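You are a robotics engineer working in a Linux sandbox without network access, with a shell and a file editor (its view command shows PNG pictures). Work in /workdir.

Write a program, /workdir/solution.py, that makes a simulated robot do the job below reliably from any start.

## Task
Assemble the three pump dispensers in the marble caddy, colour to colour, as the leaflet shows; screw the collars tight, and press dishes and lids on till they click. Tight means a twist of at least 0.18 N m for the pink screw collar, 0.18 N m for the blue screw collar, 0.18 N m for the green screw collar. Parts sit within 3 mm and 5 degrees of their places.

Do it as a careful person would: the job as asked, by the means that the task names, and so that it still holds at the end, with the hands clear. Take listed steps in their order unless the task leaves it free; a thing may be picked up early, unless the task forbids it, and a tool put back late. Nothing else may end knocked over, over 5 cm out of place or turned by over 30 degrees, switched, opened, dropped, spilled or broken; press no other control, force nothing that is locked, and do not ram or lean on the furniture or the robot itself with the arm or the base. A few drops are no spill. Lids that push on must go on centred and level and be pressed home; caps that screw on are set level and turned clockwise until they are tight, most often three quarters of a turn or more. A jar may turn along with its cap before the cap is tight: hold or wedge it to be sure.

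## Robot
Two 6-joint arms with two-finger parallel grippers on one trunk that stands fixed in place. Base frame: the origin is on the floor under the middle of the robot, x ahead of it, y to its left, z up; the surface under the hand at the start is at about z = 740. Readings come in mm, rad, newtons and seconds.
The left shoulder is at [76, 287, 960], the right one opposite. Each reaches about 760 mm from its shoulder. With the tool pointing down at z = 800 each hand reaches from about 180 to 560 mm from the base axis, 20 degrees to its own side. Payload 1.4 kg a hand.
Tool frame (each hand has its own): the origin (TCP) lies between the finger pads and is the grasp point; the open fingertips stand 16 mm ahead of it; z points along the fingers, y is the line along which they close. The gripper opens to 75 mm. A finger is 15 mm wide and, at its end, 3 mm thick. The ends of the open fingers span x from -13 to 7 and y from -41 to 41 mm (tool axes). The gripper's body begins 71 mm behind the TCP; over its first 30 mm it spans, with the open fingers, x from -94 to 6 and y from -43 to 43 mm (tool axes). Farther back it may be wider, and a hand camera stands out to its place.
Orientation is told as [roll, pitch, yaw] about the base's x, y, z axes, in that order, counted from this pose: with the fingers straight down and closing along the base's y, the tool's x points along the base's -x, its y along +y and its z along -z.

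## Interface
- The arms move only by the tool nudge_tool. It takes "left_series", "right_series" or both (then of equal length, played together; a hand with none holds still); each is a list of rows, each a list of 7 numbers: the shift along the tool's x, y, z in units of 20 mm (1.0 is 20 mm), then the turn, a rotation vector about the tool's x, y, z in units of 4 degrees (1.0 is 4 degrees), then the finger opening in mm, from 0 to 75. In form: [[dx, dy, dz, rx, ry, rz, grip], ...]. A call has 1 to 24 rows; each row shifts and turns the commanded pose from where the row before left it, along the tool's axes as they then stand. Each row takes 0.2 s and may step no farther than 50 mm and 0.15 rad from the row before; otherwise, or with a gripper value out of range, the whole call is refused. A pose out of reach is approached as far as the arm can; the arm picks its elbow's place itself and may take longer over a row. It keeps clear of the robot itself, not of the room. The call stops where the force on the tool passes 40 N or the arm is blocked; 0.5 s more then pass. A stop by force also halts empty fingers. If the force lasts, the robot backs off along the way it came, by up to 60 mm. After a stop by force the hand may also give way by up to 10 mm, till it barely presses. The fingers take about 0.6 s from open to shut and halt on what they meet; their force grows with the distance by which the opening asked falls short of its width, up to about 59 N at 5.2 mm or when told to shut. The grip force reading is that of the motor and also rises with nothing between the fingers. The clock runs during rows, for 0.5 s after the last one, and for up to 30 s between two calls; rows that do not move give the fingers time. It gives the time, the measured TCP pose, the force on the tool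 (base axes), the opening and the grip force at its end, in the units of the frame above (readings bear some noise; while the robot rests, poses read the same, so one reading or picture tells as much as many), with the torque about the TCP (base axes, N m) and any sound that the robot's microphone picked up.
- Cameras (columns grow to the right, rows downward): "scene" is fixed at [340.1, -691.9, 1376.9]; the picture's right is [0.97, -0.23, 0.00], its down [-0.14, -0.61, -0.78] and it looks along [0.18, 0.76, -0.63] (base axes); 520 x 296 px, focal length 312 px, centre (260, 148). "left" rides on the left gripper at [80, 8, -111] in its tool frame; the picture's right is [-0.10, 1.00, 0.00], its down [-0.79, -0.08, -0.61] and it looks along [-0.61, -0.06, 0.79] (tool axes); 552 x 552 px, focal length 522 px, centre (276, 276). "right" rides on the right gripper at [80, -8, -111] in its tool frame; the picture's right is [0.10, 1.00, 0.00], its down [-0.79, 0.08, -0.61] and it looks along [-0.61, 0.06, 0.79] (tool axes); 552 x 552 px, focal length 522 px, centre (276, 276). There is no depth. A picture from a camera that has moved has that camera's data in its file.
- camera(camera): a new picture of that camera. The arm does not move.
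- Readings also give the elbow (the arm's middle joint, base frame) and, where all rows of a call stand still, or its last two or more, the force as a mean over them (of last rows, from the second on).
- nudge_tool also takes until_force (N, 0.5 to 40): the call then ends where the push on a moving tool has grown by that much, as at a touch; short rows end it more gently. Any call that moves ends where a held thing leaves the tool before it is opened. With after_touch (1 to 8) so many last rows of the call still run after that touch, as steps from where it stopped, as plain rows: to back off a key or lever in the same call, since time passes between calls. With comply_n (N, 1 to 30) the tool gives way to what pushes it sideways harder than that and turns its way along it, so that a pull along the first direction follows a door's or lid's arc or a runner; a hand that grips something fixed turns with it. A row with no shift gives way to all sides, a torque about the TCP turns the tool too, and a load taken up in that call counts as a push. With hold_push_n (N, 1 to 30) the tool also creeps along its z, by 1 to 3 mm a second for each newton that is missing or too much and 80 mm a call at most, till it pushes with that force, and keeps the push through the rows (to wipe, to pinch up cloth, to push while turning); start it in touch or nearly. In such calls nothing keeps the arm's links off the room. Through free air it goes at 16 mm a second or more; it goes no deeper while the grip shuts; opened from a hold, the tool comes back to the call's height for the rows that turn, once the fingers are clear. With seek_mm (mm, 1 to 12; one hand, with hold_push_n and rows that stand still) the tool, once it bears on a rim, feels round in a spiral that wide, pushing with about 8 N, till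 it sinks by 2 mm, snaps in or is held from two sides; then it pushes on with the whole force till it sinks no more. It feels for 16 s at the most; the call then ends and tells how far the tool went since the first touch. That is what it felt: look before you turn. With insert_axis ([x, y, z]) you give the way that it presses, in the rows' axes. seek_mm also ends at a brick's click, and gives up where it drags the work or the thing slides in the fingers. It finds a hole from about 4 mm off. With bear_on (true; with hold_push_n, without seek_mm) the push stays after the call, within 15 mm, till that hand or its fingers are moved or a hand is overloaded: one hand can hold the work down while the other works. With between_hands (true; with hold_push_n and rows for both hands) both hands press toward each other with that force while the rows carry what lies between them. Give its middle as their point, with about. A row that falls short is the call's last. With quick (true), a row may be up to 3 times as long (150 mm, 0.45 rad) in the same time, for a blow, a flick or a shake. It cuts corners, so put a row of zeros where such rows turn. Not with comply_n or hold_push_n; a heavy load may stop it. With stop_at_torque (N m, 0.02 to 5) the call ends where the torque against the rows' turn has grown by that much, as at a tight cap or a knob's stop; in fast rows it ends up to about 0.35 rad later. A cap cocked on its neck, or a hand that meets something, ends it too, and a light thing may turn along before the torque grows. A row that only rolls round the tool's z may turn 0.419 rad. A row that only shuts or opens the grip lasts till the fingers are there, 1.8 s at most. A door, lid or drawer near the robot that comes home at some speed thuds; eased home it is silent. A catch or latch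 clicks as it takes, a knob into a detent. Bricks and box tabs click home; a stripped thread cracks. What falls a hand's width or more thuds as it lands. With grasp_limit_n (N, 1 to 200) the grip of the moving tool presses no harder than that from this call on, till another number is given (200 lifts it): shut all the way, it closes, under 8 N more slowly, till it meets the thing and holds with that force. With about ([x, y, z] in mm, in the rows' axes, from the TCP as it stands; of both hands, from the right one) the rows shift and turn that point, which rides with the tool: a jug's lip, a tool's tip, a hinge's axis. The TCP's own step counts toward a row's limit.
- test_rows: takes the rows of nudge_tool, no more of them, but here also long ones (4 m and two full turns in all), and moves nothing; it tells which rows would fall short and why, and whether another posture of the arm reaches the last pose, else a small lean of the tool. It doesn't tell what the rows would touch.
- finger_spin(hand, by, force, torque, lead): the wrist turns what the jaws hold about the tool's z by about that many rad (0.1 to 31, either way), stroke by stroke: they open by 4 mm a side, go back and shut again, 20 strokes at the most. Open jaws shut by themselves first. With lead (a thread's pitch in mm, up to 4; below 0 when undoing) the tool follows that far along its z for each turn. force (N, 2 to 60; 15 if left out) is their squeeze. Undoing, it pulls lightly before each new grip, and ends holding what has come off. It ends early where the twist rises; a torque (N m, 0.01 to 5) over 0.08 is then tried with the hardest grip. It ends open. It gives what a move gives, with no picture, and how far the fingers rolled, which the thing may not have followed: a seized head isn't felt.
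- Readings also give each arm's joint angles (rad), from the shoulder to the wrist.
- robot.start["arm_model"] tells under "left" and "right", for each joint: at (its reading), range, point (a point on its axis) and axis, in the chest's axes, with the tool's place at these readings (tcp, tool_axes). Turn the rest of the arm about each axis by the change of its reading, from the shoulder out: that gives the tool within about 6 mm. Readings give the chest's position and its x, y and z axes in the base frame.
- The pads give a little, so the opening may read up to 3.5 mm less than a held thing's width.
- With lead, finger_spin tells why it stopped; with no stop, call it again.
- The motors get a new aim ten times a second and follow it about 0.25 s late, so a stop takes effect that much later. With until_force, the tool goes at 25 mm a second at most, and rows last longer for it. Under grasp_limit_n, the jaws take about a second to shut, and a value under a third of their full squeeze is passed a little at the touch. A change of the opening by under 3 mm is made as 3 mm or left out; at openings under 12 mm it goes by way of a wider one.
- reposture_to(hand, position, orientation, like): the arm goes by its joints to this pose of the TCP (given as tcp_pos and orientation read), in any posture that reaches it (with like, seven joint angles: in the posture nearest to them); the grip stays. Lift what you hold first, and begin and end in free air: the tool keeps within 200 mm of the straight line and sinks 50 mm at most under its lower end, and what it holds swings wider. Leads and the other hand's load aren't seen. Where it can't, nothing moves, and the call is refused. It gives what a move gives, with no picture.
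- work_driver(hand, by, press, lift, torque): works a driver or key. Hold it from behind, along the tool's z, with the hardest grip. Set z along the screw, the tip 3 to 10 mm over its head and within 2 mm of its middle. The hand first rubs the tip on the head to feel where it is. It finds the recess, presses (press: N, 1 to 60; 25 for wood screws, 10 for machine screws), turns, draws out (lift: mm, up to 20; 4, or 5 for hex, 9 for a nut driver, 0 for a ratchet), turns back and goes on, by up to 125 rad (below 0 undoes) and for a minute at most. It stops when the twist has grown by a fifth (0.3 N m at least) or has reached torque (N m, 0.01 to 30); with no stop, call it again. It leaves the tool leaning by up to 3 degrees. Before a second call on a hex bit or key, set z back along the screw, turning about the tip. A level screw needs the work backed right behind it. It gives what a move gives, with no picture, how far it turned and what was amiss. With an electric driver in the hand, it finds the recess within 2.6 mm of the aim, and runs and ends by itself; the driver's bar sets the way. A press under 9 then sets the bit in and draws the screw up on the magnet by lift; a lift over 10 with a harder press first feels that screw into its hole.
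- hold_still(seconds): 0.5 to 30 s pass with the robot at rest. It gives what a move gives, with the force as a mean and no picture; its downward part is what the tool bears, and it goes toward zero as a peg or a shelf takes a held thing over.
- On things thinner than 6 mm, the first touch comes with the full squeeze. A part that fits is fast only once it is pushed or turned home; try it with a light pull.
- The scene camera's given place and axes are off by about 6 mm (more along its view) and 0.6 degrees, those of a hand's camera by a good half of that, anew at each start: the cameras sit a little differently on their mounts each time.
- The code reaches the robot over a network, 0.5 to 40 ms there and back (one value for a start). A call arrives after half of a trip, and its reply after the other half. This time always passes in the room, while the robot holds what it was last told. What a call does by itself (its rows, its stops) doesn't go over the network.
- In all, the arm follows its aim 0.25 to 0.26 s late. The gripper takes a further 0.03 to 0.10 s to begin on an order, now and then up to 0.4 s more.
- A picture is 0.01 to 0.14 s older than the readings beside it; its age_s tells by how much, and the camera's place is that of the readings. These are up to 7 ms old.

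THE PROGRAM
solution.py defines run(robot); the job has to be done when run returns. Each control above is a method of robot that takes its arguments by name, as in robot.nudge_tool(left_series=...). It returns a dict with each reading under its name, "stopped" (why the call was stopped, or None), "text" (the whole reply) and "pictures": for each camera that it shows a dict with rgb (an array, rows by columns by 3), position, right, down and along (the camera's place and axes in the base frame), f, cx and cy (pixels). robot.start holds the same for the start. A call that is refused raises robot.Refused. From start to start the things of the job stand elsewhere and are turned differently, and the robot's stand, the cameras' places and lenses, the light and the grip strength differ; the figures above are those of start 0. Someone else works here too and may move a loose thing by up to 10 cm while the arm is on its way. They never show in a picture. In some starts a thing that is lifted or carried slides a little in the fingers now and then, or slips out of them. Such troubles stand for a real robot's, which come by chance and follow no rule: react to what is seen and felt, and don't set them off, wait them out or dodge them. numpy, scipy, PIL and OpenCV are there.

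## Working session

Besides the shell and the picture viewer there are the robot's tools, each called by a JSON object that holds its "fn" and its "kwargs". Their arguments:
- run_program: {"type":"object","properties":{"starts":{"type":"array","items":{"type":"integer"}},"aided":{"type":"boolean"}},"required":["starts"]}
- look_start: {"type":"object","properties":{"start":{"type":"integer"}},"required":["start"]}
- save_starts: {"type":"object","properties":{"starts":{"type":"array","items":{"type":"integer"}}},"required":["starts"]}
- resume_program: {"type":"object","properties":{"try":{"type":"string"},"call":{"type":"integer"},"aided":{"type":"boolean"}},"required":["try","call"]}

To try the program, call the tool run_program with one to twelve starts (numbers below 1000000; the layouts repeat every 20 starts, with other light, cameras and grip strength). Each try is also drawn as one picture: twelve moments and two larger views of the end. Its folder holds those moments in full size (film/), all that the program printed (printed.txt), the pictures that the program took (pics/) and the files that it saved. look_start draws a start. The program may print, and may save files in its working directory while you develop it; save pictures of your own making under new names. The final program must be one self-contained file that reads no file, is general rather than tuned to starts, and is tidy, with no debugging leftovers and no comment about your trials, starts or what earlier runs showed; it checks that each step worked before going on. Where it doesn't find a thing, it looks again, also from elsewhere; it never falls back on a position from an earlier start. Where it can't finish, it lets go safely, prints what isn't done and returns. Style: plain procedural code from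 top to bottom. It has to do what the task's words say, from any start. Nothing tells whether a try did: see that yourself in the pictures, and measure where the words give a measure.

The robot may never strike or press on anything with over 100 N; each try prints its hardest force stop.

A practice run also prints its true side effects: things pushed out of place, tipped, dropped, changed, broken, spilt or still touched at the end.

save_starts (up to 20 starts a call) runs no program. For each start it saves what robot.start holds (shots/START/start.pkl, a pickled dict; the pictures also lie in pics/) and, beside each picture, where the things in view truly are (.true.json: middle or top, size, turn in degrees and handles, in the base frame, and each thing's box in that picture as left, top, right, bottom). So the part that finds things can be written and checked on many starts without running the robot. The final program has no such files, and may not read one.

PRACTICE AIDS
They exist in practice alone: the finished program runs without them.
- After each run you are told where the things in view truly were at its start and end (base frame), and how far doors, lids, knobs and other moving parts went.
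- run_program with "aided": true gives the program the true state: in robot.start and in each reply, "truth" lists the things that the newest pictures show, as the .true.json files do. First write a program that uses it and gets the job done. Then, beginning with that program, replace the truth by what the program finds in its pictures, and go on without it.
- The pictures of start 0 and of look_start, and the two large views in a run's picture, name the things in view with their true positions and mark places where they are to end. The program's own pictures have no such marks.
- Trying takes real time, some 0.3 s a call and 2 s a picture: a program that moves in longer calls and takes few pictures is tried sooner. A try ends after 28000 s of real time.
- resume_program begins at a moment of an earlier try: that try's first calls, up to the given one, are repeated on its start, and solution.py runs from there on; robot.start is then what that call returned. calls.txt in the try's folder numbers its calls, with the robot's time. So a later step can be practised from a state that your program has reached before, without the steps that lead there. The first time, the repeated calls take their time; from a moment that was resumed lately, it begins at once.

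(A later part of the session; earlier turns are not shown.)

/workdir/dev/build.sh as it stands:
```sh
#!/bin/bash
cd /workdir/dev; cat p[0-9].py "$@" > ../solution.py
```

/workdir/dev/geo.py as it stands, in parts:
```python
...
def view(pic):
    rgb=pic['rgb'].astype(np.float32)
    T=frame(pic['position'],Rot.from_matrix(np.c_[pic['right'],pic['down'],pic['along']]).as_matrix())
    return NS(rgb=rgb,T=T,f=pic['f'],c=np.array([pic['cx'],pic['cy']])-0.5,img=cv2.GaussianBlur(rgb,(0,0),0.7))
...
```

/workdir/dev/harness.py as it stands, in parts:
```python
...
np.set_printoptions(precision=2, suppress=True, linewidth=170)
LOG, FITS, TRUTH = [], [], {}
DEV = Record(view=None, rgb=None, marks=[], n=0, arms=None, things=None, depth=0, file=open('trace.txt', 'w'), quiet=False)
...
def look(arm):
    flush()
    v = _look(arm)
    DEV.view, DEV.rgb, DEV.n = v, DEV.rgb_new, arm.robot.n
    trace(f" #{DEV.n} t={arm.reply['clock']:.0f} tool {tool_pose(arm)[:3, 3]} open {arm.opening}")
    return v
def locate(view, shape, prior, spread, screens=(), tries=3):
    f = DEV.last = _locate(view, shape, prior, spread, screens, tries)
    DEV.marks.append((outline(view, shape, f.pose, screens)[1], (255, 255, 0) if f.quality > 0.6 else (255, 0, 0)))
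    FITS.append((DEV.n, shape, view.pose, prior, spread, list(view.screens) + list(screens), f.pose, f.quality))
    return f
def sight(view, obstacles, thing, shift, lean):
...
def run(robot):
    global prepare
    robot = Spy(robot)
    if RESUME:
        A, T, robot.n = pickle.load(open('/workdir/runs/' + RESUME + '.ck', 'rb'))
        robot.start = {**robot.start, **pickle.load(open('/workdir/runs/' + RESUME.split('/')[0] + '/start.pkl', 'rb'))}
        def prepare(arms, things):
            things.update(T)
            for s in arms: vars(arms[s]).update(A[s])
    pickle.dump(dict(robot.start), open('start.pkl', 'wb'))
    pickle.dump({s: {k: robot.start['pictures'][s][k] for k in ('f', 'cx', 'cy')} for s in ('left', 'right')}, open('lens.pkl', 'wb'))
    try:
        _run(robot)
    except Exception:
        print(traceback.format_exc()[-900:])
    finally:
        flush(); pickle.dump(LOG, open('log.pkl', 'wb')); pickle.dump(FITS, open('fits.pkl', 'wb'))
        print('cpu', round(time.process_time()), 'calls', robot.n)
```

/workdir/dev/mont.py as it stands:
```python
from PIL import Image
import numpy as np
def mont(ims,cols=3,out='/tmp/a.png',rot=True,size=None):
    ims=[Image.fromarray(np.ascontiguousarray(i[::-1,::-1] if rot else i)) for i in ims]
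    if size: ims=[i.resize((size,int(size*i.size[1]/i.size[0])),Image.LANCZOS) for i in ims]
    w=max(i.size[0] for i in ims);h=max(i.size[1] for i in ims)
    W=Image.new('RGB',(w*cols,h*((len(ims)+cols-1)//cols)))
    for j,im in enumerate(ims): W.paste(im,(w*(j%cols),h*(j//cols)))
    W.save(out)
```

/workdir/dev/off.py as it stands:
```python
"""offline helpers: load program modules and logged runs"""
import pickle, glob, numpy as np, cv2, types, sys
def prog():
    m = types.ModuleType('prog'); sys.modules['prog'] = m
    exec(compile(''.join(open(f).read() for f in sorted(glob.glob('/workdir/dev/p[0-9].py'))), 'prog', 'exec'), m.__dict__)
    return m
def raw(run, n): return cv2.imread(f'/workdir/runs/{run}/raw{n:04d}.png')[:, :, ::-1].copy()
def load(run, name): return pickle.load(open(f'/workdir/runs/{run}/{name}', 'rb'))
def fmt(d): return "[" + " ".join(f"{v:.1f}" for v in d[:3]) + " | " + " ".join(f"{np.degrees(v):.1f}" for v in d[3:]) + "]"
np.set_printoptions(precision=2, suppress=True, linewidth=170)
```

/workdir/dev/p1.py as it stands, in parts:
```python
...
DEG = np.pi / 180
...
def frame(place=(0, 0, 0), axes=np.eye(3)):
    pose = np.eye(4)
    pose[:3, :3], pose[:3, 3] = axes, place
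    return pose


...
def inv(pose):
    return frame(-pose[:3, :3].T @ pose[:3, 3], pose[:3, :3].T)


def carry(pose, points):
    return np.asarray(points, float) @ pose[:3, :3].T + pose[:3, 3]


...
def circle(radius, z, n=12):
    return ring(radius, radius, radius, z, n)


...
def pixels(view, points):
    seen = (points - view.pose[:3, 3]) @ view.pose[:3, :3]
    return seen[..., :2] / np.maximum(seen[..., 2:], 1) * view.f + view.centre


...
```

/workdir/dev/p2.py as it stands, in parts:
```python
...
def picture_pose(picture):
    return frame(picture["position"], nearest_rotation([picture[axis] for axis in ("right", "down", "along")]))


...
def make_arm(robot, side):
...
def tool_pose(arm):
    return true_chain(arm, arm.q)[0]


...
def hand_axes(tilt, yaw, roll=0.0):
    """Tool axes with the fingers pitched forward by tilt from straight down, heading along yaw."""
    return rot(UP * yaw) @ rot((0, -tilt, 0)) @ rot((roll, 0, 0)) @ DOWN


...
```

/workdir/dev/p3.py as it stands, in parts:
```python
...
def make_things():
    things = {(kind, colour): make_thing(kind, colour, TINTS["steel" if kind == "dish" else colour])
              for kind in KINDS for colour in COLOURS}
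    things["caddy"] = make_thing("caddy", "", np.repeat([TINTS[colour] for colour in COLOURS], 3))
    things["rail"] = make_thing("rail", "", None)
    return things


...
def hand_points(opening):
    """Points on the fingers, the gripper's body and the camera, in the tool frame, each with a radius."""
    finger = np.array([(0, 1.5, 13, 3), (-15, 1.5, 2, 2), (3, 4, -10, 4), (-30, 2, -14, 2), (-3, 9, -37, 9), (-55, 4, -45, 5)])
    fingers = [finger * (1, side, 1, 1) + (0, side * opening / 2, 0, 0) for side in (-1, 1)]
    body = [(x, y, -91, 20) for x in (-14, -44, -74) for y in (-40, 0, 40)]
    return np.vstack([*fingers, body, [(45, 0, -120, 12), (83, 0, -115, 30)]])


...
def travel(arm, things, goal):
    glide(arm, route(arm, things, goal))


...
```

View /tmp/a.png

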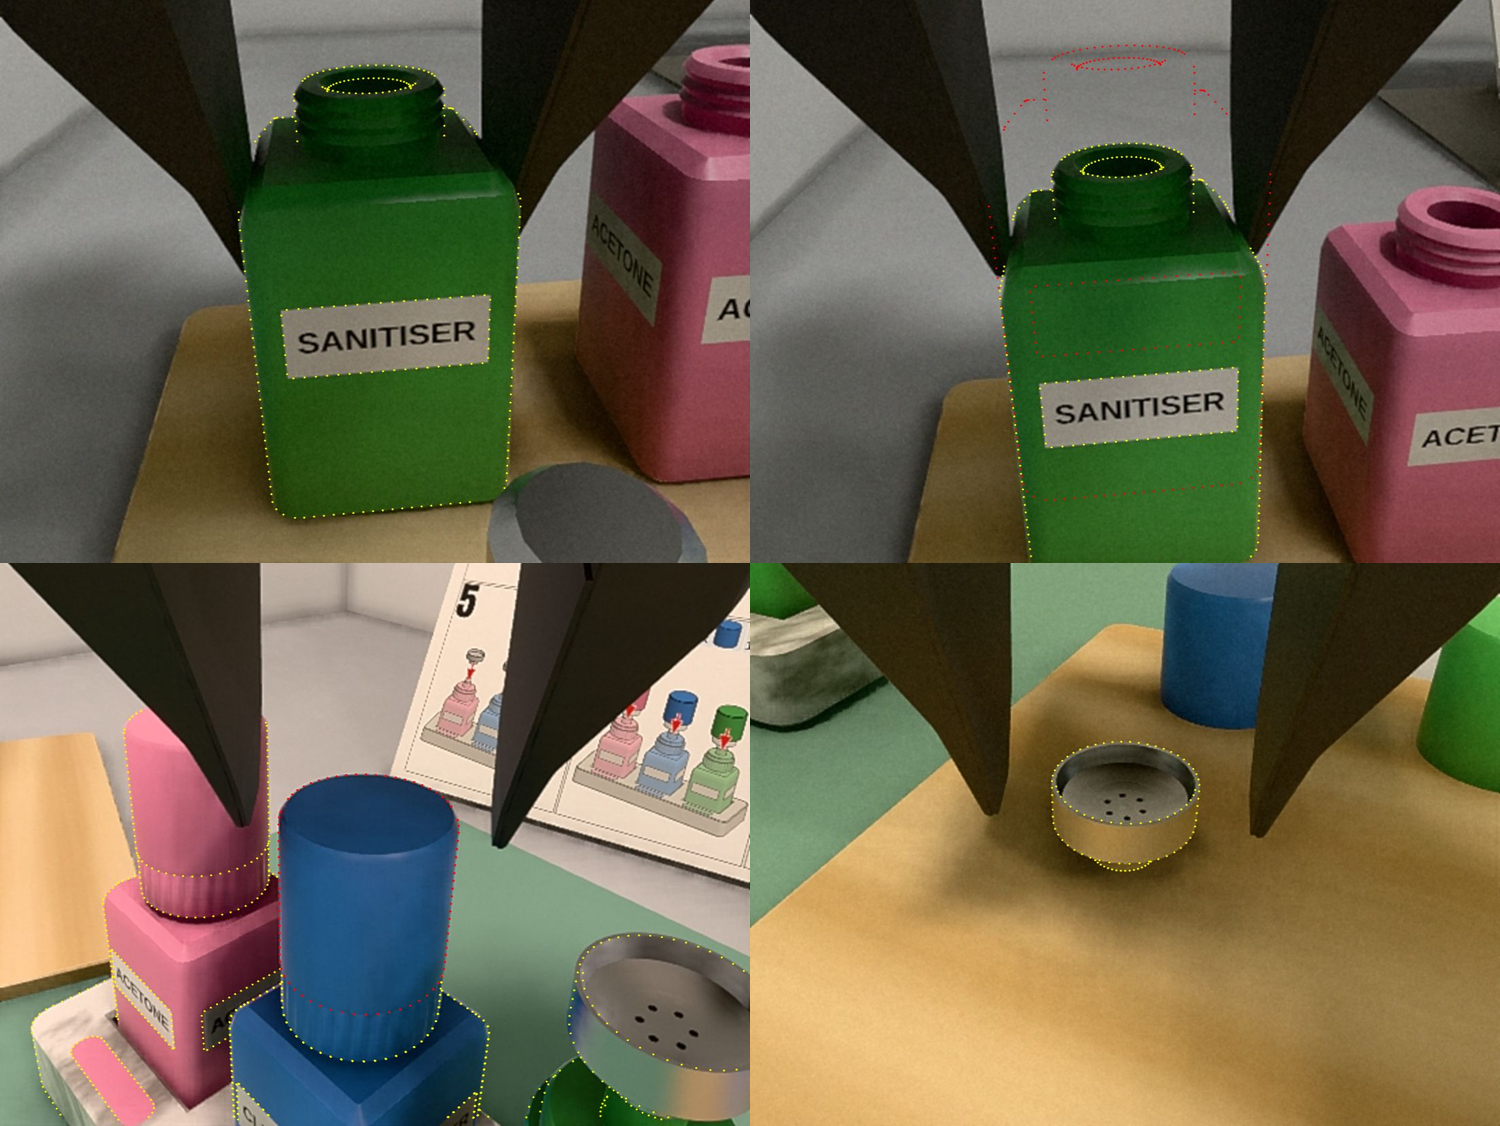

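```bash
cd /workdir
./py - <<'E'
s=open('dev/harness.py').read()
s=s.replace("    FITS.append((DEV.n, shape, view.pose, prior, spread, list(view.screens) + list(screens), f.pose, f.quality))\n","")
s=s.replace("; pickle.dump(FITS, open('fits.pkl', 'wb'))","").replace("LOG, FITS, TRUTH = [], [], {}","LOG, TRUTH = [], {}")
open('dev/harness.py','w').write(s)
E
cat > dev/x11.py <<'E'

def _run(robot):
    arms, things = {side: make_arm(robot, side) for side in ("right", "left")}, make_things()
    L, R = arms['left'], arms['right']
    out = []
    for lt, ly, lp, rt, ry, rp in ((45, -90, (400, 130, 960), 0, 0, (400, -130, 890)), (45, -90, (400, 130, 960), 45, 0, (450, -130, 930)),
                                   (45, -90, (400, 100, 960), 10, 90, (380, -150, 890))):
        travel(R, things, frame(rp, hand_axes(rt * DEG, ry * DEG)))
        travel(L, things, frame(lp, hand_axes(lt * DEG, ly * DEG)))
        robot.hold_still(seconds=1)
        v = look(L); out.append((robot.n, v.pose, tool_pose(R), v.f, v.centre))
    pickle.dump(out, open('hand.pkl', 'wb'))
    robot.camera(camera='scene')
E
dev/build.sh harness.py x11.py
```

```text
(no output)
```

{"fn": "run_program", "kwargs": {"starts": [3], "aided": true}}

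```text
start 3: the program ran to its end; ended at 27 s after 14 calls; force stops 0; side effects: none; picture: runs/025_start3/film.png
truly, at the start (base frame, mm): marble dispenser caddy middle [483.0, 40.0, 753.0], turned -90.0 degrees; pink square bottle middle [510.0, 365.0, 789.0], turned -95.0 degrees; pink pump core middle [395.0, 299.0, 795.0], turned -95.0 degrees; blue square bottle middle [504.0, 290.0, 789.0], turned -95.0 degrees; blue pump core middle [407.0, 449.0, 795.0], turned -95.0 degrees; green square bottle middle [516.0, 440.0, 789.0], turned -95.0 degrees; green pump core middle [401.0, 374.0, 795.0], turned -95.0 degrees; pink screw collar middle [363.0, -180.0, 758.0], turned -87.0 degrees; steel pump dish middle [441.0, -176.0, 757.0], turned -87.0 degrees; pink dust lid middle [527.0, -321.0, 767.0], turned -87.0 degrees; blue screw collar middle [367.0, -255.0, 758.0], turned -87.0 degrees; steel pump dish middle [445.0, -250.0, 757.0], turned -87.0 degrees; blue dust lid middle [519.0, -171.0, 767.0], turned -87.0 degrees; green screw collar middle [371.0, -330.0, 758.0], turned -87.0 degrees; steel pump dish middle [449.0, -325.0, 757.0], turned -87.0 degrees; green dust lid middle [523.0, -246.0, 767.0], turned -87.0 degrees
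truly, at the end (base frame, mm): marble dispenser caddy middle [483.0, 40.0, 753.0], turned -90.0 degrees; pink square bottle middle [510.0, 365.0, 789.0], turned -95.0 degrees; pink pump core middle [395.0, 299.0, 795.0], turned -95.0 degrees; blue square bottle middle [504.0, 290.0, 789.0], turned -95.0 degrees; green square bottle middle [516.0, 440.0, 789.0], turned -95.0 degrees; pink screw collar middle [363.0, -180.0, 758.0], turned -87.0 degrees; steel pump dish middle [441.0, -176.0, 757.0], turned -87.0 degrees; pink dust lid middle [527.0, -321.0, 767.0], turned -87.0 degrees; blue screw collar middle [367.0, -255.0, 758.0], turned -87.0 degrees; steel pump dish middle [445.0, -250.0, 757.0], turned -87.0 degrees; blue dust lid middle [519.0, -171.0, 767.0], turned -87.0 degrees; green screw collar middle [371.0, -330.0, 758.0], turned -87.0 degrees; steel pump dish middle [449.0, -325.0, 757.0], turned -87.0 degrees; green dust lid middle [523.0, -246.0, 767.0], turned -87.0 degrees; right pump dispenser parts board middle [445.0, -250.0, 744.0], turned -87.0 degrees; left pump dispenser parts board middle [460.0, 369.0, 762.0], turned -95.0 degrees
cpu 1 calls 14
```

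```bash
cd /workdir; cat runs/025_start3/trace.txt; ./py - <<'E'
from off import *
from mont import mont
P=prog(); ims=[]
for n,vp,tool,f,c in load('025_start3','hand.pkl'):
    im=cv2.resize(raw('025_start3',n),None,fx=2,fy=2,interpolation=cv2.INTER_CUBIC)
    v=P.Record(pose=vp,f=f,centre=c)
    for x,y,z,r in P.hand_points(75):
        p=P.carry(tool,[(x,y,z)]); at=P.pixels(v,p)[0]*2; d=P.carry(P.inv(vp),p)[0,2]
        cv2.circle(im,tuple(at.round().astype(int)),int(2*r*f/d),(255,255,0),1)
    ims.append(im[:830][::-1,::-1].copy())
mont(ims,cols=3,rot=False,size=640)
E
```

```text
 #5 t=9 tool [399.08 133.3  958.51] open 75.0
 #9 t=16 tool [402.4  130.25 958.96] open 75.0
 #13 t=25 tool [399.42 100.59 960.96] open 75.0
>>> cpu 1 calls 14
```

View /tmp/a.png

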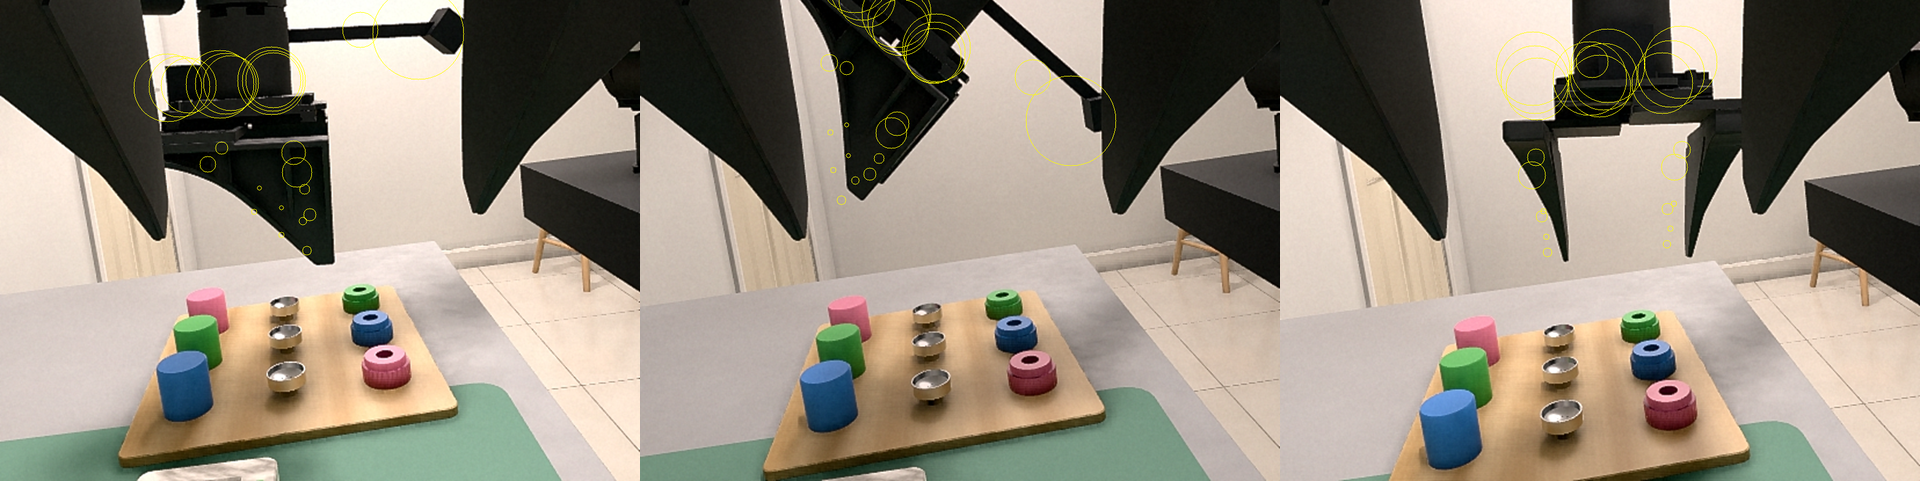

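```bash
cd /workdir; ./py - <<'E'
from off import *
from mont import mont
import json
P=prog(); ims=[]
for s in (0,7,9,14):
    st=pickle.load(open(f'shots/{s}/start.pkl','rb')); p=st['pictures']['scene']
    v=P.Record(pose=P.picture_pose(p),f=p['f'],centre=np.array([p['cx'],p['cy']])-.5)
    # top-down rectification: rows = x from 900 down to 150, cols = y from 600 to -500
    X,Y=np.meshgrid(np.arange(900,150,-1.5),np.arange(600,-500,-1.5),indexing='ij')
    at=P.pixels(v,np.dstack([X,Y,np.full_like(X,740)])).astype(np.float32)
    im=cv2.remap(p['rgb'],at,None,cv2.INTER_CUBIC)
    for x in range(200,900,100):
        cv2.line(im,(0,int((900-x)/1.5)),(12,int((900-x)/1.5)),(255,0,0)); cv2.putText(im,str(x),(14,int((900-x)/1.5)+4),0,.4,(255,0,0))
        for y in range(-400,600,100): cv2.circle(im,(int((600-y)/1.5),int((900-x)/1.5)),1,(255,0,0),-1)
    for y in range(-400,600,100): cv2.putText(im,str(y),(int((600-y)/1.5)-12,12),0,.4,(255,0,0))
    ims.append(im)
mont(ims,cols=2,rot=False,size=733)
E
```

```text
(no output)
```

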